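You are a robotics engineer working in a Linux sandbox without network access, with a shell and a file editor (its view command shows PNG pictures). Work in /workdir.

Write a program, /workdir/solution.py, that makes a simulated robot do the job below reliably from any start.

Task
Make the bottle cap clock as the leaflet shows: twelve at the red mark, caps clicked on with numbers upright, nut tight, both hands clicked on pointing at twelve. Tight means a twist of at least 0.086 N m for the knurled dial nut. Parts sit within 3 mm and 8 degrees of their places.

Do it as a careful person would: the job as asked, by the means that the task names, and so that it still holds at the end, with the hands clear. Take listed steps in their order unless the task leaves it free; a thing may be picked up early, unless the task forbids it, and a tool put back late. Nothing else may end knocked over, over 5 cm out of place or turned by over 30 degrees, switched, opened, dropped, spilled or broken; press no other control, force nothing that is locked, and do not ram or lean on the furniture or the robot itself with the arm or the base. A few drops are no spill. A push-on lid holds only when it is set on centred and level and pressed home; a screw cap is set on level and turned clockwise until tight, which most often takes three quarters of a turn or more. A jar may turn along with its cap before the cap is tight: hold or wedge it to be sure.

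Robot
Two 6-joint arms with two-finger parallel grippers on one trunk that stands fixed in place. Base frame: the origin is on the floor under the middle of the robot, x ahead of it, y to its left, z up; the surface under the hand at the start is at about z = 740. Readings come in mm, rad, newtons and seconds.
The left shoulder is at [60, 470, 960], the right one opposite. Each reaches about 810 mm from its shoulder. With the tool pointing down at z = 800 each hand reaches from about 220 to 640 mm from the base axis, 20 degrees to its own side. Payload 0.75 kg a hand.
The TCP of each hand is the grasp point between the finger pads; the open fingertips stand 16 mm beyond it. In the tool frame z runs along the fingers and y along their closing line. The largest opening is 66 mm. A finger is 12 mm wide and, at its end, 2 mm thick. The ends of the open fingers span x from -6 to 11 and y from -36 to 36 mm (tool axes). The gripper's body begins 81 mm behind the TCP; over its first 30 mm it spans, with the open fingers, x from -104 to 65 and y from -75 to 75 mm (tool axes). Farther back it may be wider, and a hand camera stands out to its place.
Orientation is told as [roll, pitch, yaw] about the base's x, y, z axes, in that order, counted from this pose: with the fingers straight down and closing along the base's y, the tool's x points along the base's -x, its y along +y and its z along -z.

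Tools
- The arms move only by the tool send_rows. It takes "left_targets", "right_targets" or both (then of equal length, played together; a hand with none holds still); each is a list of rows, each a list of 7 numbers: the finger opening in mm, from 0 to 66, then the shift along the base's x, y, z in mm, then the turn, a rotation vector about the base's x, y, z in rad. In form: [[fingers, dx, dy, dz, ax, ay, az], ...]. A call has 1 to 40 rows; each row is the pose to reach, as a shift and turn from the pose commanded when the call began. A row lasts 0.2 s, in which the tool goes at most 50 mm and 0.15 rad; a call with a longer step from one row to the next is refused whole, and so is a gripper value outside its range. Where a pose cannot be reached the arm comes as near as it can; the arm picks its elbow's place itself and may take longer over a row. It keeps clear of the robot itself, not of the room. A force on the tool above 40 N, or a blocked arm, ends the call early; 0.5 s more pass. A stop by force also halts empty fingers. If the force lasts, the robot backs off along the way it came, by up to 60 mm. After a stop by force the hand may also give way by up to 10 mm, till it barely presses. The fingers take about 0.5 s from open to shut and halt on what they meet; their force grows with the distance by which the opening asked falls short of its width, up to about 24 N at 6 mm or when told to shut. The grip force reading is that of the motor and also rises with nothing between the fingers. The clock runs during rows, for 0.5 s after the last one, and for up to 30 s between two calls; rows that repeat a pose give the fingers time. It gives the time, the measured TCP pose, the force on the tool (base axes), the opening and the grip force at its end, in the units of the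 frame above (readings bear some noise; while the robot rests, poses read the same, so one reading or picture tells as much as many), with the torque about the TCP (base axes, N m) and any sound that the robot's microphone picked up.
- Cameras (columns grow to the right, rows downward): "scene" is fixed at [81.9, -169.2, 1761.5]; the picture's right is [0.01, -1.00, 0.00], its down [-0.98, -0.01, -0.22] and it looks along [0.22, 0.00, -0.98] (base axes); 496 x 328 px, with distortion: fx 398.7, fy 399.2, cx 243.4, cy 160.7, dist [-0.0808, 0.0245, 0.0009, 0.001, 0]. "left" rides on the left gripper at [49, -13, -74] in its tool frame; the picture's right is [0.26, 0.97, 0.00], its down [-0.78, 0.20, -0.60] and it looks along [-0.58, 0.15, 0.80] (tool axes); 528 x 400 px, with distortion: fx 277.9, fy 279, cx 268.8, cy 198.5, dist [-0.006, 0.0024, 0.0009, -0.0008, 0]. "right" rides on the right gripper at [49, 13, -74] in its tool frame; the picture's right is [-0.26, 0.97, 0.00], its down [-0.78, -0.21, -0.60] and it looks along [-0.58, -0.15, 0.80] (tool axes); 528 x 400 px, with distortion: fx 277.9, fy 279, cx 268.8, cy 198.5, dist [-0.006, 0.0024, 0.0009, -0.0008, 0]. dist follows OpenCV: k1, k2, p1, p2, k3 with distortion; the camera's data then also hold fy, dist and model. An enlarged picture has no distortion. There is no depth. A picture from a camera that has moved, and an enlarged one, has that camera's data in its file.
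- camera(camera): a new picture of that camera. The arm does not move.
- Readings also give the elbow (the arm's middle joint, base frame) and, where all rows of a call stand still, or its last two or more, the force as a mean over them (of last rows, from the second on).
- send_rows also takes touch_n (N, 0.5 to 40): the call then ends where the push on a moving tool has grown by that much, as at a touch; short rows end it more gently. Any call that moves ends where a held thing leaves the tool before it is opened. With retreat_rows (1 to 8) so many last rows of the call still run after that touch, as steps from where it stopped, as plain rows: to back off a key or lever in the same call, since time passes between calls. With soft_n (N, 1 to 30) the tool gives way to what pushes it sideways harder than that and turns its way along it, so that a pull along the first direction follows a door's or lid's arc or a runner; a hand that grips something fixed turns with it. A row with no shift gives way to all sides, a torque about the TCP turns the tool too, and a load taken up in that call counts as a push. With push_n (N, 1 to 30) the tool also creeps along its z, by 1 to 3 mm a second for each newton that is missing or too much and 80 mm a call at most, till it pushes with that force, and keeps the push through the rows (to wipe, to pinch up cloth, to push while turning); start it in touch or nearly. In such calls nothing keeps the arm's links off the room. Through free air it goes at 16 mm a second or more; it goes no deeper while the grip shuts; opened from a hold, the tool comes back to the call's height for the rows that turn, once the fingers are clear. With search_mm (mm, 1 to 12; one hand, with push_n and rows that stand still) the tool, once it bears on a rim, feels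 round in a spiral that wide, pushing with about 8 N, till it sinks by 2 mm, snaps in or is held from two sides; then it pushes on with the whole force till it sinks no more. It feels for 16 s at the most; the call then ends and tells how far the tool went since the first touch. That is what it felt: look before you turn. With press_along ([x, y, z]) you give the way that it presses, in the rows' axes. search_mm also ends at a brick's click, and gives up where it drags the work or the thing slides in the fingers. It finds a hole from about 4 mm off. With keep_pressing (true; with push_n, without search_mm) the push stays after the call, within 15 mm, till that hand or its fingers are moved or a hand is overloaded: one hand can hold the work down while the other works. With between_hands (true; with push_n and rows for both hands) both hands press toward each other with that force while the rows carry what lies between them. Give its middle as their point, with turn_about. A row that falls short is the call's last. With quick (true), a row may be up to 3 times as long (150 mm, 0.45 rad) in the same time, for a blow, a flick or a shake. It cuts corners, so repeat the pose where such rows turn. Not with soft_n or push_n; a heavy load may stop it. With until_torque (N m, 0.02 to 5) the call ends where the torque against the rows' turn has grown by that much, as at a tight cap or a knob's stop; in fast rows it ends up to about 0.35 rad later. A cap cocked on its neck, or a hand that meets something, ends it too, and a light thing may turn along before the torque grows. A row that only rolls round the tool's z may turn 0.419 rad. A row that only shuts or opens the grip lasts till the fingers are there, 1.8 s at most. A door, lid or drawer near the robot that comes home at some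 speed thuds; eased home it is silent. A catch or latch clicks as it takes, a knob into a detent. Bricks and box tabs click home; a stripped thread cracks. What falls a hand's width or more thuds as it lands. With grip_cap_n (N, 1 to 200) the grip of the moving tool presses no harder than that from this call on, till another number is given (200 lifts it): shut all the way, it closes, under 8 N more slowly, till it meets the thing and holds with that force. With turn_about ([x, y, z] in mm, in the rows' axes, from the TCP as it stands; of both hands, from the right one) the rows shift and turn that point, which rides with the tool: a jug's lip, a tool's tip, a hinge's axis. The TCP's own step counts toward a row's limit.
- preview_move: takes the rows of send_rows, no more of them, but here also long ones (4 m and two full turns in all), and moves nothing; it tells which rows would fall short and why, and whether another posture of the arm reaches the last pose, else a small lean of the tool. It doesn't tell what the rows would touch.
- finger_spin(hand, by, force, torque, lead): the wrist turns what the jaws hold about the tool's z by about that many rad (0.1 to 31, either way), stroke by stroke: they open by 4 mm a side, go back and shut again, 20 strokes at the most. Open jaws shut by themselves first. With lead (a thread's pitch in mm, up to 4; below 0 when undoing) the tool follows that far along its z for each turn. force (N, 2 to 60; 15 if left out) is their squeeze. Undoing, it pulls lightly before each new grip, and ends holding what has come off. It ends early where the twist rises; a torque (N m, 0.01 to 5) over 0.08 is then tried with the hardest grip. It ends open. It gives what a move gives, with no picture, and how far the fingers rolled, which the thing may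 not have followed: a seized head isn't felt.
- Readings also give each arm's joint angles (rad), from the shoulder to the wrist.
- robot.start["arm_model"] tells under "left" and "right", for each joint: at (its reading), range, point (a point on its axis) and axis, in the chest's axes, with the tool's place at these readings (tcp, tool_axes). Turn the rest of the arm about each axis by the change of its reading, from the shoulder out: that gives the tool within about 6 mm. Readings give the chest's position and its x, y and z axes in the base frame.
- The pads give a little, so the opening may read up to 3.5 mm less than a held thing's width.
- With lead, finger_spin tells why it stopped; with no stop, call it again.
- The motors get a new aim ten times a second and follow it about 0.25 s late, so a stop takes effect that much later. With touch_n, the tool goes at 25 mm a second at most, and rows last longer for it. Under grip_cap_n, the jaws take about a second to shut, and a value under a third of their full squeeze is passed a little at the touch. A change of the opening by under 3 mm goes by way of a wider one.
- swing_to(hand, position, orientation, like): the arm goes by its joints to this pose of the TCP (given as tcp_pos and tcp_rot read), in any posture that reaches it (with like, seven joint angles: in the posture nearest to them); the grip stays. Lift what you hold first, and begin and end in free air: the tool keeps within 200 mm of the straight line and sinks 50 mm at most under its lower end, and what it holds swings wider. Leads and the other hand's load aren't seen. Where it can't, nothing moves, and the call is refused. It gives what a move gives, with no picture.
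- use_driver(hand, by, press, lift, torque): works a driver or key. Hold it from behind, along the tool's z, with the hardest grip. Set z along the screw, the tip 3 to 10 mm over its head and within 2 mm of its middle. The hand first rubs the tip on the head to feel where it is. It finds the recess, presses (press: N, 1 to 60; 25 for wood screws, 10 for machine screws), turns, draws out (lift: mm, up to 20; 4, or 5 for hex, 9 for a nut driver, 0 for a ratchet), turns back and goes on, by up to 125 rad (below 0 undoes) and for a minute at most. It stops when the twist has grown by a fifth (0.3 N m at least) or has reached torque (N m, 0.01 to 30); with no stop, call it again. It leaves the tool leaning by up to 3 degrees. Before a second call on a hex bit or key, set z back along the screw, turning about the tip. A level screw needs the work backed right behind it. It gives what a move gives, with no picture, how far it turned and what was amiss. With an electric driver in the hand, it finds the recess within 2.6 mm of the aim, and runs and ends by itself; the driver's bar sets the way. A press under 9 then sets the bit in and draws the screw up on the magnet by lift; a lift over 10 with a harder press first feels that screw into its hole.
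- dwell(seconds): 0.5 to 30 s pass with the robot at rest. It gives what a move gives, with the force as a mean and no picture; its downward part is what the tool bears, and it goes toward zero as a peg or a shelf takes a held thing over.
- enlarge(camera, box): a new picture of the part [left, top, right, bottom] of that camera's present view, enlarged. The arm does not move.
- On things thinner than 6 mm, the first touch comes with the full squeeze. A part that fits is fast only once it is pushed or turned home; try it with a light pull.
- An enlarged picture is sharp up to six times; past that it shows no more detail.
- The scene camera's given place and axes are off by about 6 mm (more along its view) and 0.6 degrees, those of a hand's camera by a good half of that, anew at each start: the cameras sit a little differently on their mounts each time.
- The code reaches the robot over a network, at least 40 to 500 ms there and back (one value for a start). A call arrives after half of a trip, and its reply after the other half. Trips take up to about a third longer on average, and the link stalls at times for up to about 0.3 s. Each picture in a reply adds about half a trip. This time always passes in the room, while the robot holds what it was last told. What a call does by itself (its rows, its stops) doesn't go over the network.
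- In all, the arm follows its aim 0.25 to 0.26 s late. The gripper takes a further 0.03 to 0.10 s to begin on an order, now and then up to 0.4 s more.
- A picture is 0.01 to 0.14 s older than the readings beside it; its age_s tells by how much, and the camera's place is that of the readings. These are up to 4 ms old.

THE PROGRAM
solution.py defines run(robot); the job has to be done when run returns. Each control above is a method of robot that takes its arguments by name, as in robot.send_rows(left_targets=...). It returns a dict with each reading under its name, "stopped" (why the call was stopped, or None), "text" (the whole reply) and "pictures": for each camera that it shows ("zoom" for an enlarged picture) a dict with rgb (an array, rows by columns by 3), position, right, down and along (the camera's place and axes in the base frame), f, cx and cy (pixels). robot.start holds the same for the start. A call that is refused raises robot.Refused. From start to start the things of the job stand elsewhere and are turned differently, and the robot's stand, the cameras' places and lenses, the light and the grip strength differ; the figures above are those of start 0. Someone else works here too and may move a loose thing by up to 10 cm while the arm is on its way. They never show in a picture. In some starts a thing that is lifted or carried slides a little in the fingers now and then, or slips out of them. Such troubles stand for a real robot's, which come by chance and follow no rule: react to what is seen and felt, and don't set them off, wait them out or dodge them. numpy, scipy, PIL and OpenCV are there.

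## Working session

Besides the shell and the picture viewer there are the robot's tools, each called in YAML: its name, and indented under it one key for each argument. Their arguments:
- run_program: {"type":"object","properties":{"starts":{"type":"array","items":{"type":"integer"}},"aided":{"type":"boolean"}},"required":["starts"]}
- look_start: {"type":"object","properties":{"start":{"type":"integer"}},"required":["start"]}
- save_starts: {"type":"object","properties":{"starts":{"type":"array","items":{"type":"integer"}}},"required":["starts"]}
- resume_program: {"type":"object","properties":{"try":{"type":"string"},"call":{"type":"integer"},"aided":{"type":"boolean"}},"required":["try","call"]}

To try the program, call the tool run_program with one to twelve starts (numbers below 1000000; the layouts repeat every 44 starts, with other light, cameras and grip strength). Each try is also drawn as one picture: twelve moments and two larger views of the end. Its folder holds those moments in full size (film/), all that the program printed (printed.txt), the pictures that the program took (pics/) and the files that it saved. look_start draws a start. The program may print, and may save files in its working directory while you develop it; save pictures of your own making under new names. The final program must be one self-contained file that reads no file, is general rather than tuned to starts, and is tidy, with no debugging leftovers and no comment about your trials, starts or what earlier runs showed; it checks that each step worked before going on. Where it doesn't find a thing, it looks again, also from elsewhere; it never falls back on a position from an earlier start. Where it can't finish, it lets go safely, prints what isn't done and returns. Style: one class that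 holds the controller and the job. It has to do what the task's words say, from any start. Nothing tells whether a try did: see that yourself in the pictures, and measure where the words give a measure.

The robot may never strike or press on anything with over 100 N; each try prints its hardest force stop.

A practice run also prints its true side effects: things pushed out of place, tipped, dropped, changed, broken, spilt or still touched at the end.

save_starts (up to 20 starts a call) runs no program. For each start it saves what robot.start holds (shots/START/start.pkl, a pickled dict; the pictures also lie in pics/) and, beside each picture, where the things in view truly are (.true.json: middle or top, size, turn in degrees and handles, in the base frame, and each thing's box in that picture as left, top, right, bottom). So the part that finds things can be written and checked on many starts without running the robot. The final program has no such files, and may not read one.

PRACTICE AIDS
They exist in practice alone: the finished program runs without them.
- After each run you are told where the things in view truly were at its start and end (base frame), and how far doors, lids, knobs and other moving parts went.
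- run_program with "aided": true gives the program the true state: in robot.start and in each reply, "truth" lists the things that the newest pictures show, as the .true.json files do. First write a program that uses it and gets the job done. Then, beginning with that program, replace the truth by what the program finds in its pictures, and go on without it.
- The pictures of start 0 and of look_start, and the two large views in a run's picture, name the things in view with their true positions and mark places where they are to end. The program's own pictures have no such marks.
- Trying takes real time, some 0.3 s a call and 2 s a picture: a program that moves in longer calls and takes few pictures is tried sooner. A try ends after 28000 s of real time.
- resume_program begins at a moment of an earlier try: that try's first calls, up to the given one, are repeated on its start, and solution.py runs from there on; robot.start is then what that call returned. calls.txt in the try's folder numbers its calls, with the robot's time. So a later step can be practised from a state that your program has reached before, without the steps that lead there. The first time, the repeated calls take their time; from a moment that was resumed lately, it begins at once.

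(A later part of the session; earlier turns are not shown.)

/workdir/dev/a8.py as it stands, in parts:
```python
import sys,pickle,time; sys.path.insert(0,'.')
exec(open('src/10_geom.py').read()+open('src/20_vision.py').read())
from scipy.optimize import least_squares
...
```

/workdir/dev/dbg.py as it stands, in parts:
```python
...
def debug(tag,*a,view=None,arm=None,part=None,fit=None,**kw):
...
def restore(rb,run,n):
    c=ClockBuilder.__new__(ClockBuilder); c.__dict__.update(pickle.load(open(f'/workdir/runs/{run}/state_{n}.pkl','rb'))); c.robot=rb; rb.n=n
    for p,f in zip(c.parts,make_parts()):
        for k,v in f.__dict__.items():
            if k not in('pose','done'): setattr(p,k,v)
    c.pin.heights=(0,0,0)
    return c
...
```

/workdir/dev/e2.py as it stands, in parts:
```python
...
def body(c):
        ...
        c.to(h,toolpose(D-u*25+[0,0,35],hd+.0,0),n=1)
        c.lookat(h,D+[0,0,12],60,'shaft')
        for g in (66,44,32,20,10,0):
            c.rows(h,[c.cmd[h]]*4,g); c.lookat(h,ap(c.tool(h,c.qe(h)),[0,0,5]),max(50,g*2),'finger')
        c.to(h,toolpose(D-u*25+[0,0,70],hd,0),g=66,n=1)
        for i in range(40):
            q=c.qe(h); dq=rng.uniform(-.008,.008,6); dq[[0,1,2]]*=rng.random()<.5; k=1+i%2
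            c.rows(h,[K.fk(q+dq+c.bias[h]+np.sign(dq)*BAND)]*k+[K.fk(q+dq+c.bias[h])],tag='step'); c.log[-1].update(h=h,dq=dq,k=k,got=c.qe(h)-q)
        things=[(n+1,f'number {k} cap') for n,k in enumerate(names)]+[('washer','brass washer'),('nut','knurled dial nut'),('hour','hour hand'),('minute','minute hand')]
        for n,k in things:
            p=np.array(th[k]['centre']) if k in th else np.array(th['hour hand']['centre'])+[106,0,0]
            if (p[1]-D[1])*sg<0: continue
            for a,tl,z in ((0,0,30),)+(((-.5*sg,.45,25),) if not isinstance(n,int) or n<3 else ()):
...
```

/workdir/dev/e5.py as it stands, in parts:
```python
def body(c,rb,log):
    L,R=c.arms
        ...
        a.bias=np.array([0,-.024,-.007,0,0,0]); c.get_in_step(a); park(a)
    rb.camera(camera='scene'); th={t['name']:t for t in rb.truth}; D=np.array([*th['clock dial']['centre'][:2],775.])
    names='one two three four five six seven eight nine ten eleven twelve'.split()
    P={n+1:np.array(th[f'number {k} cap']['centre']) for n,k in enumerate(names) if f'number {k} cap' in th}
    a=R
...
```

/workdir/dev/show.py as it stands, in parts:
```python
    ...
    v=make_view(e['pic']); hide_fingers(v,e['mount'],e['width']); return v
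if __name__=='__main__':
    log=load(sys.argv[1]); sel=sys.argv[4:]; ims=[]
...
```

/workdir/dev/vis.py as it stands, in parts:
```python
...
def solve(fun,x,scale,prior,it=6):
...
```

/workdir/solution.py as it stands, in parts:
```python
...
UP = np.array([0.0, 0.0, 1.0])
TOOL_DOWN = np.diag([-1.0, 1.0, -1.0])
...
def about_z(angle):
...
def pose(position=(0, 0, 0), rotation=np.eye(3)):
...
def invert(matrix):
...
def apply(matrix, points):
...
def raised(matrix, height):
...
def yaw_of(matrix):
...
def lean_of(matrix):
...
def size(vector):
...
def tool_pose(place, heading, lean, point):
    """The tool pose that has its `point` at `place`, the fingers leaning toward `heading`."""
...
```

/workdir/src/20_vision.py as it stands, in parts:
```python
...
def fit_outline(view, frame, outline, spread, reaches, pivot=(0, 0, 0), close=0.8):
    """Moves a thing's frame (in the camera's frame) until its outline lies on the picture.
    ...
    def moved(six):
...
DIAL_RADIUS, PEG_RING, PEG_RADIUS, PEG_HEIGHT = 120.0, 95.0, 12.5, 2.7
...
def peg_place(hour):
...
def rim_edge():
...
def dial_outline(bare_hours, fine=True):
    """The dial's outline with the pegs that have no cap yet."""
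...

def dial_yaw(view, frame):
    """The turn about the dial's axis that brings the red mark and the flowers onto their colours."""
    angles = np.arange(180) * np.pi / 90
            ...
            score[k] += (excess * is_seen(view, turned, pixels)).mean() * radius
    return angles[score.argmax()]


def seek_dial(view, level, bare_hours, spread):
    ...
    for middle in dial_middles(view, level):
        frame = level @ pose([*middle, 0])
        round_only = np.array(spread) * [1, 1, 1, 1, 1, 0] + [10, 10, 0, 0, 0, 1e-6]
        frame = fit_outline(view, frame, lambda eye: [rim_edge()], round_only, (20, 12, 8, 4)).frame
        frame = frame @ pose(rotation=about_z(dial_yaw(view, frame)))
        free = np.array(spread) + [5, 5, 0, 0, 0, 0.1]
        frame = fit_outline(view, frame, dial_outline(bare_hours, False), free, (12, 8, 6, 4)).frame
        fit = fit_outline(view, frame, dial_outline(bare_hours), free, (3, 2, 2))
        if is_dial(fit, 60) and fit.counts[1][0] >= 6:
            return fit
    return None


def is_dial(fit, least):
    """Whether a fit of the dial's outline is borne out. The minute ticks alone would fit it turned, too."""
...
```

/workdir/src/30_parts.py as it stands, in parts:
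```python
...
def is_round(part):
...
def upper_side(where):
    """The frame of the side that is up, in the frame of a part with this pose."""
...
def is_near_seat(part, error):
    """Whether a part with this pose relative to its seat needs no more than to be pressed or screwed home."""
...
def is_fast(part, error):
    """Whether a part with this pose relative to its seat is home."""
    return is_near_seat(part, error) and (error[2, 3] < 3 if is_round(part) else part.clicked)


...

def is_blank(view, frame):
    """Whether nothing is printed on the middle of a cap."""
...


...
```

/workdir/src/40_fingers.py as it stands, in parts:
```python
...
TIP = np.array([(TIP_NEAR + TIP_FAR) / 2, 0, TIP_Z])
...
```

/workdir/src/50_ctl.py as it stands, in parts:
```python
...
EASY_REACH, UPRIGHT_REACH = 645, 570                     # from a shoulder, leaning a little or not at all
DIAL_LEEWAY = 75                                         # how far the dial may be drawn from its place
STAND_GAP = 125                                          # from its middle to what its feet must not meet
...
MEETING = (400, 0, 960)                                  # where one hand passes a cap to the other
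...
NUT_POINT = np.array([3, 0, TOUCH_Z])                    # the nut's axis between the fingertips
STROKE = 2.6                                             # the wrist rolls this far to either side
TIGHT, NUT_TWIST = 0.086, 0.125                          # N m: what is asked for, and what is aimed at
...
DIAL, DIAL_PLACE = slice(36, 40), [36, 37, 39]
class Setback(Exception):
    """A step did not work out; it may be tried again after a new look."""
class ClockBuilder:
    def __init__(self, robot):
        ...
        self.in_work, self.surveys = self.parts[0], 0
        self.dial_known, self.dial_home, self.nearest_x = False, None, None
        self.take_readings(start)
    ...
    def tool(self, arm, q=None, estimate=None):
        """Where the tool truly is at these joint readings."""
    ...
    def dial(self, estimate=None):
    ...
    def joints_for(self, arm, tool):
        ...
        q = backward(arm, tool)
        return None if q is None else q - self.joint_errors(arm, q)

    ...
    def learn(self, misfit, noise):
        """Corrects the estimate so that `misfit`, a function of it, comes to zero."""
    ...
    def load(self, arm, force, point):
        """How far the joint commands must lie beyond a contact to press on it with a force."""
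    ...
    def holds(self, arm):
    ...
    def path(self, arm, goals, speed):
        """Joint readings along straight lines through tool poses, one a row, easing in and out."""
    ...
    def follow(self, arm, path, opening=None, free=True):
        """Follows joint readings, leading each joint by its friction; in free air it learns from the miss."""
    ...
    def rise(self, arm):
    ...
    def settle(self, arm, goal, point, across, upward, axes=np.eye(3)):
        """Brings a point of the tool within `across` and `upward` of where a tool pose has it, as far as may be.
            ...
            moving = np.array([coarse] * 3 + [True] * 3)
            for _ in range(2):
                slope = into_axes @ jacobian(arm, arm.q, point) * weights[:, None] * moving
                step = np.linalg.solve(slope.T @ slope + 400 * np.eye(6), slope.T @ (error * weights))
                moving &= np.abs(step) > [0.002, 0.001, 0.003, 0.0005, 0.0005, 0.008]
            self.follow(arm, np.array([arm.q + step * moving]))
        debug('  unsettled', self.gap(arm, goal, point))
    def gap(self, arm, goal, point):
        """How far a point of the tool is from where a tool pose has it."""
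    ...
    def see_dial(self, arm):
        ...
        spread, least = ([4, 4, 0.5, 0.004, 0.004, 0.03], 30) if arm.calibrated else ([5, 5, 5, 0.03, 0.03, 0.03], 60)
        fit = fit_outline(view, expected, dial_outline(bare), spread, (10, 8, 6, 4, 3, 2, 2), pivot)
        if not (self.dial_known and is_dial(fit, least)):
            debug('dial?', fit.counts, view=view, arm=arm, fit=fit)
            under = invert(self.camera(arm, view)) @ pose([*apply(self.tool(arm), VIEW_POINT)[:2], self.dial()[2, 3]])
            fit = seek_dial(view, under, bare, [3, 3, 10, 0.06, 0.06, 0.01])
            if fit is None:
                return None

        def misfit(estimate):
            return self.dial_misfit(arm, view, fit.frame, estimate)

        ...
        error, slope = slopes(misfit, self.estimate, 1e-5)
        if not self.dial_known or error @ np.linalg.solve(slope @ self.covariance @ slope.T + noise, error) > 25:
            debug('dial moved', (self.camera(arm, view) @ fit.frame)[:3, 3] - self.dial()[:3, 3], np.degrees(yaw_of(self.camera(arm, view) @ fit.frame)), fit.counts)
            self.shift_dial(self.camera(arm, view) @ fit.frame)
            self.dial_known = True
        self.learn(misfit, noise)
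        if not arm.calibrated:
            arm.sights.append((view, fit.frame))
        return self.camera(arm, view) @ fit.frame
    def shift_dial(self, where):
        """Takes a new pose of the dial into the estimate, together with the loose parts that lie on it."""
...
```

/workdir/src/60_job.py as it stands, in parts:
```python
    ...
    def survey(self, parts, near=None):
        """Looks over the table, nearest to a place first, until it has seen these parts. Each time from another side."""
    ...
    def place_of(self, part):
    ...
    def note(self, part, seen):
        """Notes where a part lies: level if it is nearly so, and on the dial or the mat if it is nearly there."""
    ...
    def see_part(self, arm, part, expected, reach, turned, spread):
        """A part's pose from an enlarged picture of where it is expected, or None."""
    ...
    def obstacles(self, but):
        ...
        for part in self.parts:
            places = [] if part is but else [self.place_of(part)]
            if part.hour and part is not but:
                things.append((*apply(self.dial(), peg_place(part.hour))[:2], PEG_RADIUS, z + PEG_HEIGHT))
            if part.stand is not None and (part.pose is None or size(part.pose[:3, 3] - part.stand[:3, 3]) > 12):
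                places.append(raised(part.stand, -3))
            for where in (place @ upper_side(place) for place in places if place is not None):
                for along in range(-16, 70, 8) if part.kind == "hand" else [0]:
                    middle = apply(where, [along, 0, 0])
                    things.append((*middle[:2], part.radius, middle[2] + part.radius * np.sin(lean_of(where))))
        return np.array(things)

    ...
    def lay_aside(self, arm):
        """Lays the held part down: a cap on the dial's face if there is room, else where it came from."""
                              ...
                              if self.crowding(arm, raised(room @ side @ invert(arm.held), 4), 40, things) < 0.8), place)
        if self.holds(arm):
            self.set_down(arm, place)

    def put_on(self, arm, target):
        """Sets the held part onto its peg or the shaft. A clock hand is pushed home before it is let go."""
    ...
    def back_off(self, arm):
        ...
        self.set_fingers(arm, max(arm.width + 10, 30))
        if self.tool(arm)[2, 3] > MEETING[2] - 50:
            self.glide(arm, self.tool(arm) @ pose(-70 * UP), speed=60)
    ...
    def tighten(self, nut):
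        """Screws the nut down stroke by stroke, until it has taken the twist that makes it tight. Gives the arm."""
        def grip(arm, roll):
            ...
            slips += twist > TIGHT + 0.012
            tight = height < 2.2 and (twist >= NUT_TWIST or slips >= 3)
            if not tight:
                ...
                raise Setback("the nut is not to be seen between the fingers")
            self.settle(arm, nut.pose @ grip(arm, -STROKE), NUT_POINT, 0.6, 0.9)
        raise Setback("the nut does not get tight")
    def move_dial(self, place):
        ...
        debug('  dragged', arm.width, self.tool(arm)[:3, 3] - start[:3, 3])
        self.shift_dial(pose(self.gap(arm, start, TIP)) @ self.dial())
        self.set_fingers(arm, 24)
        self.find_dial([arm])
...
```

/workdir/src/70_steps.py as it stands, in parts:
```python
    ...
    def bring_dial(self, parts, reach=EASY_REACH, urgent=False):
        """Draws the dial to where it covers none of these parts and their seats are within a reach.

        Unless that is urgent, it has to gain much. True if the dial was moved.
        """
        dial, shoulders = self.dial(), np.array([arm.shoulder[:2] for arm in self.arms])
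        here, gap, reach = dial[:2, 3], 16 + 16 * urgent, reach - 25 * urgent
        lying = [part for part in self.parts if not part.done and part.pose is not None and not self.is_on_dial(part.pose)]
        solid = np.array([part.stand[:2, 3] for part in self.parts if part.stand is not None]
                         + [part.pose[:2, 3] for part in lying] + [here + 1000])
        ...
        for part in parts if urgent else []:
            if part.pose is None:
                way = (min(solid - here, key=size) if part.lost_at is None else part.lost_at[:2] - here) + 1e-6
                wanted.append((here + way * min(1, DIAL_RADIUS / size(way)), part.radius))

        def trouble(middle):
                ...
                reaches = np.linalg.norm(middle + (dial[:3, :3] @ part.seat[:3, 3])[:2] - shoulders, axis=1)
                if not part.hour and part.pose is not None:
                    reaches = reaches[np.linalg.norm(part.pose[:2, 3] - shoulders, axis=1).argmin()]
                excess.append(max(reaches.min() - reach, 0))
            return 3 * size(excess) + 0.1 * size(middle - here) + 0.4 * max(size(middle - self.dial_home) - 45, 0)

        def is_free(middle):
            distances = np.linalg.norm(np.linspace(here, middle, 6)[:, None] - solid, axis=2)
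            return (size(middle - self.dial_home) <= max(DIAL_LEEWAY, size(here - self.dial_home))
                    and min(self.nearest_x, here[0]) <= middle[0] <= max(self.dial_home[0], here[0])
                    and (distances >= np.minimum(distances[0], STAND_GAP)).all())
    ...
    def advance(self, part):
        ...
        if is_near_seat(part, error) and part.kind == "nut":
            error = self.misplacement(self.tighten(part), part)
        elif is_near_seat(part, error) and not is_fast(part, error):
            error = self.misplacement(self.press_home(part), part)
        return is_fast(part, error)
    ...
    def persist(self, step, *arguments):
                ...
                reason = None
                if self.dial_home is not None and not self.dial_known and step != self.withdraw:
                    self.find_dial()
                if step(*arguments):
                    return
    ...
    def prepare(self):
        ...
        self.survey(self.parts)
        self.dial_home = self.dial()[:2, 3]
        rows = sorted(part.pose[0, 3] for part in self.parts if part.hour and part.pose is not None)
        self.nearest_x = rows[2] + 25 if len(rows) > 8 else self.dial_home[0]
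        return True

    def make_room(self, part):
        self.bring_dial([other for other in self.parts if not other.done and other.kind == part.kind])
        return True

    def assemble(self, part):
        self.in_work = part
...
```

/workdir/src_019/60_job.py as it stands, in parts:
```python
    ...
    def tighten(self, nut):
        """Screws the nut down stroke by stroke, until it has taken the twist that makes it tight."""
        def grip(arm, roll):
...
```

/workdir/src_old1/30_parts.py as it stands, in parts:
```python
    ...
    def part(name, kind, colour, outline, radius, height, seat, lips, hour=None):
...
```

```bash
cd /workdir && cat > ed.py <<'E'
class F:
    def __init__(s,p): s.p='/workdir/src/'+p; s.s=open(s.p).read()
    def rep(s,a,b):
        assert s.s.count(a)==1,(s.s.count(a),a)
        s.s=s.s.replace(a,b); open(s.p,'w').write(s.s); return s
    def between(s,a,b,new):
        i=s.s.index(a); j=s.s.index(b,i); s.s=s.s[:i]+new+s.s[j:]; open(s.p,'w').write(s.s); return s
E
python3 - <<'E'
from ed import F
f=F('20_vision.py')
f.rep('''def dial_yaw(view, frame):
    """The turn about the dial's axis that brings the red mark and the flowers onto their colours."""''','''def dial_yaws(view, frame):
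    """The turns about the dial's axis that best bring the red mark and the flowers onto their colours."""''')
f.rep('''    return angles[score.argmax()]
''','''    peaks = np.flatnonzero(score == ndimage.maximum_filter(score, 15, mode="wrap"))
    return angles[peaks[np.argsort(-score[peaks])[:3]]]
''')
f.between('        frame = level @ pose([*middle, 0])','    return None','''        round_only = np.array(spread) * [1, 1, 1, 1, 1, 0] + [10, 10, 0, 0, 0, 1e-6]
        disc = fit_outline(view, level @ pose([*middle, 0]), lambda eye: [rim_edge()], round_only, (20, 12, 8, 4)).frame
        for yaw in dial_yaws(view, disc):
            frame, free = disc @ pose(rotation=about_z(yaw)), np.array(spread) + [5, 5, 0, 0, 0, 0.1]
            frame = fit_outline(view, frame, dial_outline(bare_hours, False), free, (12, 8, 6, 4)).frame
            fit = fit_outline(view, frame, dial_outline(bare_hours), free, (3, 2, 2))
            if is_dial(fit, 60) and fit.counts[1][0] >= 6:
                return fit
''')
f=F('50_ctl.py')
f.rep('''        if not self.dial_known or error @ np.linalg.solve(slope @ self.covariance @ slope.T + noise, error) > 25:
''','''        surprise = error @ np.linalg.solve(slope @ self.covariance @ slope.T + noise, error)
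        if surprise > 25 or self.covariance[DIAL, DIAL][0, 0] > 50 ** 2:
''')
f.rep('''            self.dial_known = True
        self.learn(misfit, noise)
''','''        self.learn(misfit, noise)
        self.dial_known = True
''')
f.rep('''        fit = fit_outline(view, expected, dial_outline(bare), spread, (10, 8, 6, 4, 3, 2, 2), pivot)
        if not (self.dial_known and is_dial(fit, least)):
            debug('dial?', fit.counts, view=view, arm=arm, fit=fit)
''','''        fit = self.dial_known and fit_outline(view, expected, dial_outline(bare), spread, (10, 8, 6, 4, 3, 2, 2), pivot)
        if not (fit and is_dial(fit, least)):
            if fit: debug('dial?', fit.counts, view=view, arm=arm, fit=fit)
''')
f.rep('''            if fit is None:
                return None

        def misfit''','''            if fit is None:
                debug('no dial', view=view, arm=arm)
                return None

        def misfit''')
f=F('60_job.py')
f.between('            places = [] if part is but','        return np.array(things)','''            if part.hour and part is not but:
                things.append((*apply(self.dial(), peg_place(part.hour))[:2], PEG_RADIUS, z + PEG_HEIGHT))
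            if part is not but and self.place_of(part) is not None:
                things += cylinders_of(part, self.place_of(part), part.radius)
            if part.stand is not None and (part.pose is None or size(part.pose[:3, 3] - part.stand[:3, 3]) > 12):
                things += cylinders_of(part, raised(part.stand, -3), min(part.radius, 11))
''')
f.rep("if self.tool(arm)[2, 3] > MEETING[2] - 50:","if size(self.tool(arm)[:3, 3] - MEETING) < 60:")
f.rep('''until it has taken the twist that makes it tight. Gives the arm."""''','''until it has taken the twist that makes it tight."""''')
f.between('''            tight = height < 2.2''','''            self.settle(arm, nut.pose @ grip''','''            if height < 2.2 and (twist >= NUT_TWIST or slips >= 3):
                self.dial_known = False
                self.rise(arm)
                return
            self.follow(arm, np.linspace(arm.q, np.r_[arm.q[:5], -STROKE], 8)[1:], free=False)
            seen = self.see_part(arm, nut, raised(nut.pose, -0.5), 4, 0, (2, 1, 0.01))
            if seen is None:
                raise Setback("the nut is not to be seen between the fingers")
            self.estimate[DIAL_PLACE[:2]], nut.pose = seen[:2, 3], pose(seen[:3, 3])
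''')
f=F('30_parts.py')
f.rep('''def is_blank(''','''def cylinders_of(part, where, radius):
    """Upright cylinders (x, y, radius, top) that stand for a part with a pose."""
    top = where @ upper_side(where)
    middles = apply(top, [(along, 0, 0) for along in (range(-16, 70, 8) if part.kind == "hand" else [0])])
    return [(x, y, radius, z + radius * np.sin(lean_of(top))) for x, y, z in middles]


def is_blank(''')
f.rep('''    """Whether a part with this pose relative to its seat is home."""
    return is_near_seat(part, error) and (error[2, 3] < 3 if is_round(part) else part.clicked)''','''    """Whether a part other than the nut, with this pose relative to its seat, is home."""
    return is_near_seat(part, error) and (part.clicked or part.kind == "washer")''')
f=F('70_steps.py')
f.rep('''            error = self.misplacement(self.tighten(part), part)
        elif is_near''','''            self.tighten(part)
            return True
        if is_near''')
f.rep('''                if self.dial_home is not None and not self.dial_known and step != self.withdraw:
                    self.find_dial()
''','')
f.rep('''        if part.pose is None:
            self.survey([part], part.lost_at)
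''','''        if not self.dial_known:
            self.find_dial()
        if part.pose is None:
            self.survey([part], part.lost_at)
''')
f.rep('''    def make_room(self, part):
''','''    def make_room(self, part):
        """Brings the dial to where the remaining parts of this kind are easy to put on."""
        if not self.dial_known:
            self.find_dial()
''')
f.rep('''            if self.holds(arm):
                with suppress(Setback):
                    self.lay_aside(arm)
''','''            for _ in range(2):
                with suppress(Setback):
                    if self.holds(arm):
                        self.lay_aside(arm)
''')
E
./mk.sh dev/dbg.py dev/full.py; rm -f trace.txt
cat > dev/t9.py <<'E'
# kinematic dry run of the planning over all layouts
import sys; sys.path.insert(0,'/workdir')
import solution as S, numpy as np, pickle, json, time
from solution import *
S.debug=lambda *a,**k:None
class RB:
    class Refused(Exception): pass
NUM='one two three four five six seven eight nine ten eleven twelve'.split()
class Dry(ClockBuilder):
    def find_dial(s,arms=None): s.dial_known=True; return (arms or s.arms)[0]
    def pick(s,arm,part,grip):
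        s.ev.append(f"{arm.name[0]}{lean_of(grip@pose(rotation=TOOL_DOWN)):.1f}"); arm.part=part; arm.held=invert(grip); part.pose=None; part.lost_at=np.zeros(3)
    def set_down(s,arm,where): s.ev.append('H'); s.note(arm.part,where); arm.part=None
    def put_on(s,arm,target): arm.part.pose=s.dial()@target; arm.part.clicked=arm.part.kind=='hand'; arm.part=None
    def misplacement(s,arm,part): return invert(s.dial()@part.seat)@part.pose
    def press_home(s,part):
        plan=s.plan(part,[(0,part.pose)],.7,True)
        if plan is None: s.bring_dial([part],urgent=True); raise Setback('press')
        part.clicked=True; return plan[0]
    def tighten(s,nut):
        def strain(arm):
            away=nut.pose[:3,3]-arm.shoulder
            return s.strain(arm,tool_pose(nut.pose[:3,3]-UP*5.6,np.arctan2(away[1],away[0]),0,NUT_POINT))
        s.bring_dial([nut],UPRIGHT_REACH,urgent=min(map(strain,s.arms))>1); m=min(map(strain,s.arms)); s.ev.append(f'T{m:.1f}')
        if m>1.2: raise Setback('upright')
    def move_dial(s,place):
        s.pin.pose=s.dial()@s.pin.seat
        plan=s.plan(s.pin,[(0,pose([*place,s.pin.pose[2,3]],s.pin.pose[:3,:3]))],.8)
        if plan is None: s.ev.append('NODRAG'); return False
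        s.ev.append(f"D{(place-s.dial()[:2,3]).round().astype(int).tolist()}"); s.shift_dial(pose([*place,0],s.dial()[:3,:3])); return True
    def recover(s): s.ev.append('!')
def layout(n):
    st=pickle.load(open(f'shots/{n}/start.pkl','rb')); rb=RB(); rb.start=st; c=Dry(rb); c.ev=[]; th={}
    for cam in('scene','left','right'):
        try:
            for t in json.load(open(f'shots/{n}/pics/000_{cam}.true.json'))['things']: th[t['name']]=t
        except FileNotFoundError: pass
    d=th['clock dial']; c.estimate[DIAL]=*d['centre'][:2],d['foot_top_z'][0]+26,np.radians(d['yaw']+90)
    for p in c.parts:
        t=th.get(f'number {NUM[p.hour-1]} cap' if p.hour else {'washer':'brass washer','nut':'knurled dial nut'}.get(p.name,p.name))
        if t is None: print(n,'missing',p.name); p.done=True; continue
        R=about_z(np.radians(t['yaw']+90)); xy=np.array(t['centre'][:2])
        if p.kind=='hand': xy=xy-R[:2,0]*(16 if p.name[0]=='h' else 27)
        c.note(p,pose([*xy,t['foot_top_z'][1]],R))
    c.dial_known=True; c.dial_home=c.dial()[:2,3]
    rows=sorted(p.pose[0,3] for p in c.parts if p.hour and p.pose is not None); c.nearest_x=rows[2]+25
    return c
if __name__=='__main__':
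  for n in range(int(sys.argv[1]),int(sys.argv[2])):
    c=layout(n); t=time.time(); rng=np.random.default_rng(n+int(sys.argv[3])); when=rng.integers(-1,3) if int(sys.argv[3]) else 99; d0=c.dial()[:2,3]; y0=np.degrees(yaw_of(c.dial()))
    try:
        for k,p in enumerate(c.parts):
            if k==max(when,0):
                while 1:
                    sh=rng.uniform(-70,70,2)
                    if min(size(q.stand[:2,3]-d0-sh) for q in c.parts if q.stand is not None)>120 and sh[0]<30: break
                c.shift_dial(pose([*sh,0])@c.dial()); c.ev.append(f'<<{sh.round()}>>')
                if when<0: c.dial_home=c.dial()[:2,3]
            if not p.done: c.assemble(p); c.ev.append('|')
        r='ok'
    except Setback as e: r=f'FAIL {e}'
    print(n,d0.round(),round(y0),r,''.join(c.ev),'end',round(size(c.dial()[:2,3]-d0)),f'{time.time()-t:.0f}s',flush=True)
E
(python3 dev/t9.py 0 22 0 > /tmp/a.txt 2>&1 &  python3 dev/t9.py 22 44 0 > /tmp/b.txt 2>&1; wait); cat /tmp/a.txt /tmp/b.txt
```

```text
0 missing minute hand
Traceback (most recent call last):
  File "/workdir/dev/t9.py", line 59, in <module>
    if not p.done: c.assemble(p); c.ev.append('|')
                   ~~~~~~~~~~^^^
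  File "/workdir/solution.py", line 1863, in _asm
    snapshot(c); debug('=====',part.name); _assemble(c,part)
    ~~~~~~~~^^^
  File "/workdir/solution.py", line 1852, in snapshot
    pickle.dump(d,open(f'state_{SPY.n}.pkl','wb'))
                                ^^^^^
AttributeError: 'NoneType' object has no attribute 'n'
22 missing minute hand
Traceback (most recent call last):
  File "/workdir/dev/t9.py", line 59, in <module>
    if not p.done: c.assemble(p); c.ev.append('|')
                   ~~~~~~~~~~^^^
  File "/workdir/solution.py", line 1863, in _asm
    snapshot(c); debug('=====',part.name); _assemble(c,part)
    ~~~~~~~~^^^
  File "/workdir/solution.py", line 1852, in snapshot
    pickle.dump(d,open(f'state_{SPY.n}.pkl','wb'))
                                ^^^^^
AttributeError: 'NoneType' object has no attribute 'n'
```

```bash
cd /workdir && python3 - <<'E'
s=open('dev/t9.py').read()
s=s.replace("S.debug=lambda *a,**k:None","S.debug=lambda *a,**k:None; S.snapshot=lambda c:None")
s=s.replace("        if t is None: print","        if t is None and p.name=='minute hand' and c.parts[-2].pose is not None: c.note(p,pose([95,0,0])@c.parts[-2].pose); continue\n        if t is None: print")
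open('dev/t9.py','w').write(s)
E
(python3 dev/t9.py 0 22 0 > /tmp/a.txt 2>&1 &  python3 dev/t9.py 22 44 0 > /tmp/b.txt 2>&1; wait); cat /tmp/a.txt /tmp/b.txt
```

```text
0 [ 376. -126.] 1 ok r0.6|r0.0|r0.5|r0.0|r0.2|l0.6|r0.0|l0.3|r0.0|l0.2|r0.0|r0.0|D[-10, 30]l0.5|l0.4T0.0|r0.2|r0.0| end 32 4s
1 [ 480. -110.] 0 ok l0.6Hr0.4|r0.2|l0.6Hr0.0|r0.0|r0.5|l0.6Hr0.0|r0.0|l0.4|r0.2|l0.4|r0.5|r0.5|D[-40, 50]l0.5|l0.5T0.0|r0.0|r0.0| end 64 6s
2 [459.  -7.] 0 ok D[-30, -15]l0.6|r0.3|l0.2Hr0.2|r0.0|l0.5|l0.3|r0.0|l0.0|r0.3|l0.0|r0.6|r0.5|l0.3|l0.3T0.6|r0.2|r0.2| end 34 5s
3 [520. -13.] 1 FAIL upright D[-45, -15]l0.3Hr0.6|r0.4|D[0, 35]l0.3Hr0.3|r0.0|l0.4|l0.3|r0.3|l0.0|r0.6|l0.0|r0.3Hl0.3|r0.3Hl0.5|l0.3|l0.3D[0, 30]T1.7!T1.7!T1.7!T1.7!T1.7!T1.7!T1.7!T1.7!T1.7!T1.7!T1.7!T1.7!T1.7!T1.7 end 67 7s
4 [407. -16.] 83 ok l0.0|r0.6|l0.3|r0.4|l0.6|l0.0Hr0.0|r0.2|l0.3|r0.0|l0.0|r0.2|r0.4|l0.3|l0.2T0.3|r0.0|r0.2| end 0 4s
5 [462. -28.] 0 ok D[-30, 0]l0.6|r0.3|l0.2Hr0.2|r0.0|l0.5|l0.3|r0.0|l0.0|r0.3|l0.0|r0.5|r0.5|l0.3|l0.3T0.5|r0.2|r0.2| end 30 5s
6 [461. -73.] -1 ok l0.4Hr0.4|r0.2|l0.4Hr0.2|r0.0|r0.5|l0.6|r0.0|l0.2|r0.3|l0.3|r0.5|r0.5|D[-25, 20]l0.5|l0.5T0.0|r0.0|r0.0| end 32 6s
7 [462. -25.] 1 ok D[-30, -5]l0.6|r0.3|l0.2Hr0.0|r0.0|l0.5|l0.3|r0.0|l0.0|r0.3|l0.0|r0.5|r0.5|l0.4|l0.3T0.5|r0.0|r0.2| end 30 5s
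8 [414. -10.] -1 ok l0.5|r0.3|l0.6|r0.0|l0.4|l0.2|r0.0|l0.0|r0.4|l0.0|r0.6|r0.0Hl0.3|l0.2|l0.2T0.6|r0.0|r0.2| end 0 5s
9 missing washer
9 [464. -15.] 0 ok D[-30, -15]l0.6|r0.3|l0.2Hr0.2|r0.0|l0.5|l0.3|r0.0|l0.0|r0.3|l0.0|r0.5|r0.5|l0.3T0.5|r0.2|r0.2| end 34 4s
10 [420. -58.] 1 ok l0.6|r0.2|l0.2Hr0.0|r0.0|r0.5|l0.5|r0.0|l0.0|r0.2|l0.0|r0.5|r0.3|l0.4|l0.4T0.0|r0.0|r0.0| end 0 4s
11 [ 418. -125.] -1 ok r0.6|r0.0|r0.5|r0.0|r0.3|l0.6|r0.0|l0.3|r0.0|l0.3|r0.2|r0.2|D[-30, 40]l0.5|l0.5T0.0|r0.0|r0.0| end 50 4s
12 [476.  -8.] -89 FAIL upright l0.3Hr0.2|r0.0|l0.4|r0.0|l0.0|l0.2|r0.3Hl0.3|l0.3|r0.3Hl0.5|l0.6|r0.5|r0.3|l0.4|l0.4D[0, -35]T1.4!T1.4!T1.4!T1.4!T1.4!T1.4!T1.4!T1.4!T1.4!T1.4!T1.4!T1.4!T1.4!T1.4 end 35 7s
13 [510. -25.] 0 FAIL upright D[-45, -5]l0.3Hr0.5|D[0, 30]r0.5|l0.3Hr0.2|r0.0|l0.5|l0.3|r0.2|l0.0|r0.6|l0.0|r0.2Hl0.2|r0.2Hl0.5|l0.3|l0.3D[0, 25]T2.0!T2.0!T2.0!T2.0!T2.0!T2.0!T2.0!T2.0!T2.0!T2.0!T2.0!T2.0!T2.0!T2.0 end 67 8s
14 [473.  -7.] 1 ok D[-40, -20]l0.6|r0.3|l0.2Hr0.2|r0.0|l0.5|l0.3|r0.0|l0.0|r0.3|l0.0|r0.6|r0.5|l0.3|l0.3T0.6|r0.2|r0.2| end 45 5s
15 [420. -31.] 0 ok l0.6|r0.2|l0.2Hr0.0|r0.0|l0.5|l0.3|r0.0|l0.0|r0.3|l0.0|r0.5|r0.6|l0.3|l0.3T0.2|r0.0|r0.0| end 0 5s
16 [375. -25.] 0 ok l0.5|r0.0|l0.6|r0.0|l0.4|l0.2|r0.0|l0.0|r0.2|l0.0|r0.4|r0.4|l0.2|l0.2T0.0|r0.0|r0.0| end 0 4s
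17 [377. -30.] 1 ok l0.5|r0.0|l0.6|r0.0|l0.5|l0.3|r0.0|l0.0|r0.2|l0.0|r0.4|r0.4|l0.2|l0.2T0.0|r0.0|r0.0| end 0 4s
18 [379. -12.] -1 ok l0.4|r0.2|l0.6|r0.0|l0.4|l0.2|r0.0|l0.0|r0.3|l0.0|r0.5|r0.4|l0.2|l0.2T0.0|r0.0|r0.0| end 0 5s
19 [467. -19.] 2 ok D[-30, -15]l0.6|r0.3|l0.2Hr0.0|r0.0|l0.6|l0.4|r0.0|l0.0|r0.3|l0.0|r0.6|r0.5|l0.4|l0.4T0.5|r0.2|r0.2| end 34 5s
20 [452. -79.] -85 ok l0.4Hr0.0|r0.0|l0.6|r0.0|l0.2|l0.2|r0.4|l0.4|r0.5|l0.4Hr0.4|r0.2|r0.0|D[-10, 30]l0.5|l0.5T0.2|r0.0|r0.0| end 32 6s
21 [420. -44.] -1 ok l0.6|r0.2|l0.2Hr0.2|r0.0|r0.6|l0.4|r0.0|l0.0|r0.3|l0.0|r0.5|r0.5|l0.4|l0.4T0.0|r0.0|r0.0| end 0 5s
22 [472. -26.] 1 ok D[-40, -5]l0.6|r0.3|l0.2Hr0.0|r0.0|l0.6|l0.4|r0.0|l0.0|r0.3|l0.0|r0.5|r0.5|l0.4|l0.3T0.5|r0.2|r0.2| end 40 5s
23 [466. -24.] 1 ok D[-35, -5]l0.6|r0.3|l0.2Hr0.0|r0.0|l0.5|l0.3|r0.0|l0.0|r0.3|l0.0|r0.5|r0.5|l0.3|l0.3T0.5|r0.2|r0.2| end 35 4s
24 [378. -24.] 1 ok l0.5|r0.0|l0.6|r0.0|l0.4|l0.2|r0.0|l0.0|r0.2|l0.0|r0.4|r0.4|l0.2|l0.2T0.0|r0.0|r0.0| end 0 4s
25 [412. -70.] 1 ok l0.3Hr0.3|r0.0|l0.3Hr0.0|r0.0|r0.5|l0.5|r0.0|l0.0|r0.0|l0.0|r0.4|r0.4|l0.5|l0.5T0.0|r0.0|r0.0| end 0 5s
26 [480.  -5.] 0 ok D[-45, -25]l0.6|r0.3|l0.2Hr0.2|r0.0|l0.5|l0.3|r0.2|l0.0|r0.3|l0.0|r0.5|r0.5|l0.4|l0.3T0.5|r0.2|r0.2| end 51 4s
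27 [ 426. -127.] 3 ok l0.5Hr0.2|r0.0|l0.6Hr0.0|r0.0|r0.4|l0.5Hr0.0|r0.0|l0.3|r0.0|l0.3|r0.2|r0.2|D[0, 50]l0.6|l0.5T0.0|r0.0|r0.0| end 50 5s
28 [378. -23.] 0 ok l0.5|r0.0|l0.6|r0.0|l0.4|l0.2|r0.0|l0.0|r0.2|l0.0|r0.4|r0.4|l0.2|l0.2T0.0|r0.0|r0.0| end 0 4s
29 [481.  -8.] 0 ok D[-50, -20]l0.6|r0.3|l0.2Hr0.2|r0.0|l0.5|l0.3|r0.2|l0.0|r0.3|l0.0|r0.5|r0.5|l0.3|l0.3T0.5|r0.2|r0.2| end 54 5s
30 [375.  -9.] 0 ok l0.4|r0.2|l0.6|r0.0|l0.4|l0.2|r0.0|l0.0|r0.3|l0.0|r0.5|r0.4|l0.0|l0.0T0.0|r0.0|r0.0| end 0 4s
31 missing washer
31 [475. -25.] 0 ok D[-40, -5]l0.6|r0.3|l0.2Hr0.2|r0.0|l0.5|l0.3|r0.0|l0.0|r0.3|l0.0|r0.6|r0.5|l0.3T0.5|r0.2|r0.2| end 40 4s
32 [525. -25.] 0 ok D[-50, -35]l0.4Hr0.5|D[0, 60]r0.5|l0.4Hr0.3|r0.0|l0.3Hr0.3|l0.3|r0.3|l0.0|r0.6|l0.0|r0.3Hl0.3|r0.2Hl0.5|l0.4|l0.4D[0, -70]T0.5|r0.2|r0.2| end 67 7s
33 [419. -99.] 1 ok l0.4Hr0.2|r0.0|r0.6|r0.0|r0.3|l0.6|r0.0|l0.2|r0.0|l0.2|r0.3|r0.3|D[-15, 25]l0.5|l0.5T0.0|r0.0|r0.0| end 29 4s
34 [425. -75.] 0 ok l0.3Hr0.3|r0.0|l0.3Hr0.0|r0.0|r0.5|l0.5|r0.0|l0.0|r0.2|l0.2|r0.4|r0.3|l0.5|l0.5T0.0|r0.0|r0.0| end 0 5s
35 missing nut
35 [411.  -6.] 0 ok l0.5|r0.3|l0.6|r0.0|l0.4|l0.2|r0.0|l0.0|r0.4|l0.0|r0.6|r0.0Hl0.3|l0.0|r0.0|r0.2| end 0 5s
36 missing nut
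36 [ 417. -116.] -1 ok r0.6|r0.0|r0.5|r0.0|r0.3|l0.6|r0.0|l0.3|r0.0|l0.3|r0.2|r0.2|D[-15, 40]l0.4|r0.0|r0.0| end 43 4s
37 missing washer
37 [520. -15.] 1 ok D[-45, -15]l0.3Hr0.6|D[0, 25]r0.5|l0.3Hr0.3|r0.0|l0.5|l0.3|r0.3|l0.0|r0.5|l0.0|r0.2Hl0.3|r0.2Hl0.5|l0.4D[0, -60]T0.6|r0.2|r0.2| end 67 6s
38 missing nut
38 [419. -60.] -1 ok l0.6|r0.0|l0.2Hr0.0|r0.0|r0.5|l0.4|r0.0|l0.0|r0.2|l0.0|r0.4|r0.3|l0.3|r0.0|r0.0| end 0 4s
39 [425. -65.] 1 ok l0.3Hr0.3|r0.2|l0.3Hr0.0|r0.0|r0.5|l0.5|r0.0|l0.0|r0.2|l0.0|r0.4|r0.3|l0.5|l0.5T0.0|r0.0|r0.0| end 0 6s
40 [423. -20.] -1 ok l0.6|r0.3|l0.0Hr0.2|r0.0|l0.5|l0.3|r0.0|l0.0|r0.3|l0.0|r0.6|r0.2Hl0.4|l0.3|l0.3T0.6|r0.0|r0.2| end 0 6s
41 [375.   2.] 0 ok l0.3|r0.2|l0.6|r0.0|l0.3|l0.0|r0.0|l0.0|r0.3|l0.0|r0.5|r0.0Hl0.2|l0.0|l0.0T0.1|r0.0|r0.0| end 0 4s
42 [467. -30.] -1 ok D[-35, 0]l0.6|r0.3|l0.2Hr0.2|r0.0|l0.5|l0.3|r0.0|l0.0|r0.3|l0.0|r0.5|r0.5|l0.4|l0.3T0.5|r0.0|r0.2| end 35 5s
43 missing washer
43 [521. -27.] 2 ok D[-45, -35]l0.4Hr0.5|D[0, 55]r0.5|l0.4Hr0.3|r0.0|l0.5|l0.4|r0.3|l0.0|r0.5|l0.0|r0.2Hl0.3|r0.2Hl0.5|l0.4D[0, -70]T0.3|r0.2|r0.2| end 67 6s
```

```bash
cd /workdir && python3 - <<'E'
from ed import F
f=F('70_steps.py')
f.rep('''                if not part.hour and part.pose is not None:
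''','''                if not part.hour and any(part is other for other in lying):
''')
f.rep('''        here, gap, reach = dial[:2, 3], 16 + 16 * urgent, reach - 25 * urgent
''','''        here, gap, reach = dial[:2, 3], 16 + 16 * urgent, reach - 25 * urgent
        home, homing = here - self.drawn, 4 if parts[0].kind == "hand" and not urgent else 0.3
''')
f.rep("+ 0.4 * max(size(middle - self.dial_home) - 45, 0)","+ homing * max(size(middle - home) - 38, 0)")
f.rep('''size(middle - self.dial_home) <= max(DIAL_LEEWAY, size(here - self.dial_home))''','''size(middle - home) <= max(DIAL_LEEWAY, size(here - home))''')
f.rep("max(self.dial_home[0], here[0])","max(home[0], here[0])")
f.rep('''        self.dial_home = self.dial()[:2, 3]
''','')
f.rep("self.nearest_x = rows[2] + 25 if len(rows) > 8 else self.dial_home[0]","self.nearest_x = rows[2] + 8 if len(rows) > 8 else self.dial()[0, 3]")
f.rep('''        Unless that is urgent, it has to gain much. True if the dial was moved.''','''        Unless that is urgent, it has to gain much. For the hands it goes back toward its own place.
        True if the dial was moved.''')
f=F('60_job.py')
f.rep('''        self.shift_dial(pose(self.gap(arm, start, TIP)) @ self.dial())
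''','''        self.drawn += self.gap(arm, start, TIP)[:2]
        self.shift_dial(pose(self.gap(arm, start, TIP)) @ self.dial())
''')
f=F('50_ctl.py')
f.rep("self.dial_known, self.dial_home, self.nearest_x = False, None, None","self.dial_known, self.drawn, self.nearest_x = False, np.zeros(2), None")
f.rep("DIAL_LEEWAY = 75 ","DIAL_LEEWAY = 85 ")
s=open('dev/t9.py').read()
s=s.replace("c.dial_home=c.dial()[:2,3]\n    rows","pass\n    rows").replace("rows[2]+25","rows[2]+8").replace("                if when<0: c.dial_home=c.dial()[:2,3]\n","").replace("s.shift_dial(pose([*place,0]","s.drawn+=place-s.dial()[:2,3]; s.shift_dial(pose([*place,0]").replace("round(size(c.dial()[:2,3]-d0))","round(size(c.drawn))")
s=s.replace("        if t is None: print","        if t is None and is_round(p): c.note(p,pose([*(np.mean([q.pose[:2,3] for q in c.parts[:12] if q.pose is not None],0)+([-15,305] if p.name=='washer' else [55,305])),760])); continue\n        if t is None: print")
open('dev/t9.py','w').write(s)
E
./mk.sh dev/dbg.py dev/full.py
(python3 dev/t9.py 0 22 0 > /tmp/a.txt 2>&1 &  python3 dev/t9.py 22 44 0 > /tmp/b.txt 2>&1; wait); cat /tmp/a.txt /tmp/b.txt | grep -E 'FAIL|NODR|!|D.*D'
for k in 100 200 300; do (python3 dev/t9.py 0 22 $k > /tmp/a.txt 2>&1 &  python3 dev/t9.py 22 44 $k > /tmp/b.txt 2>&1; wait); cat /tmp/a.txt /tmp/b.txt | grep -E 'FAIL|NODR|!|Error'; done
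```

```text
1 [ 480. -110.] 0 ok l0.6Hr0.4|r0.2|l0.6Hr0.0|r0.0|r0.5|l0.6Hr0.0|r0.0|l0.4|r0.2|l0.4|r0.5|r0.5|D[-60, 45]l0.5|l0.5T0.0|D[30, -25]r0.0|r0.0| end 36 5s
3 [520. -13.] 1 ok D[-65, -20]l0.3Hr0.5|r0.3|l0.3Hr0.2|r0.0|l0.6|l0.4|r0.3|l0.0|r0.4|l0.0|r0.6|r0.6|l0.4|l0.4D[0, -25]T0.3|D[35, 25]r0.3|r0.3| end 36 4s
11 [ 418. -125.] -1 ok r0.6|r0.0|r0.5|r0.0|r0.3|l0.6|r0.0|l0.3|r0.0|l0.3|r0.2|r0.2|D[-30, 40]l0.5|l0.5T0.0|D[10, -10]r0.0|r0.0| end 36 3s
12 [476.  -8.] -89 ok D[-15, 35]l0.5|r0.0|l0.3|r0.2|l0.0|l0.2|r0.3Hl0.2|l0.2|r0.2Hl0.4|l0.5|D[0, -25]r0.5|r0.3|l0.3|l0.3D[0, 50]T0.6|D[5, -25]r0.3|r0.3| end 36 4s
13 [510. -25.] 0 ok D[-65, -5]l0.6|r0.3|l0.3Hr0.2|r0.0|l0.6|l0.4|r0.2|l0.0|r0.4|l0.0|r0.6|r0.5|l0.4|l0.4D[5, -25]T0.3|D[30, 10]r0.2|r0.3| end 36 4s
26 [480.  -5.] 0 ok D[-50, -20]l0.6|r0.3|l0.2Hr0.2|r0.0|l0.5|l0.3|r0.2|l0.0|r0.3|l0.0|r0.5|r0.5|l0.3|l0.3T0.6|D[15, 10]r0.2|r0.3| end 36 4s
27 [ 426. -127.] 3 ok l0.5Hr0.2|r0.0|l0.6Hr0.0|r0.0|r0.4|l0.5Hr0.0|r0.0|l0.3|r0.0|l0.3|r0.2|r0.2|D[-10, 50]l0.5|l0.5T0.0|D[0, -15]r0.0|r0.0| end 36 4s
29 [481.  -8.] 0 ok D[-50, -20]l0.6|r0.3|l0.2Hr0.2|r0.0|l0.5|l0.3|r0.2|l0.0|r0.3|l0.0|r0.5|r0.5|l0.3|l0.3T0.5|D[15, 10]r0.2|r0.3| end 36 4s
32 [525. -25.] 0 ok D[-65, -5]l0.3Hr0.5|D[0, 25]r0.4|l0.4Hr0.2|r0.0|l0.5|l0.3|r0.3|l0.0|r0.5|l0.0|r0.2Hl0.2|r0.2Hl0.5|l0.3|l0.3D[0, -65]T0.1|D[35, 25]r0.3|r0.3| end 36 5s
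37 [520. -15.] 1 ok D[-65, -15]l0.6|r0.3|l0.3Hr0.2|r0.0|l0.6|l0.4|r0.3|l0.0|r0.4|l0.0|r0.6|r0.2Hl0.5|l0.4|l0.4D[0, -30]T0.3|D[35, 25]r0.3|r0.3| end 36 5s
43 [521. -27.] 2 ok D[-60, -5]l0.3Hr0.5|D[0, 25]r0.5|l0.3Hr0.2|r0.0|l0.6|l0.3|r0.3|l0.0|r0.5|l0.0|r0.2Hl0.3|r0.2Hl0.5|l0.3|l0.3D[0, -65]T0.1|D[30, 25]r0.2|r0.3| end 36 6s
3 [520. -13.] 1 FAIL upright <<[-12.  43.]>>D[-50, -60]l0.3Hr0.5|D[0, 35]r0.5|l0.3Hr0.2|r0.0|l0.4|l0.3|r0.3|l0.0|r0.5|l0.0|r0.2Hl0.2|r0.2Hl0.4|l0.3|l0.3D[0, 25]T1.2!T1.2!T1.2!T1.2!T1.2!T1.2!T1.2!T1.2!T1.2!T1.2!T1.2!T1.2!T1.2!T1.2 end 50 5s
```

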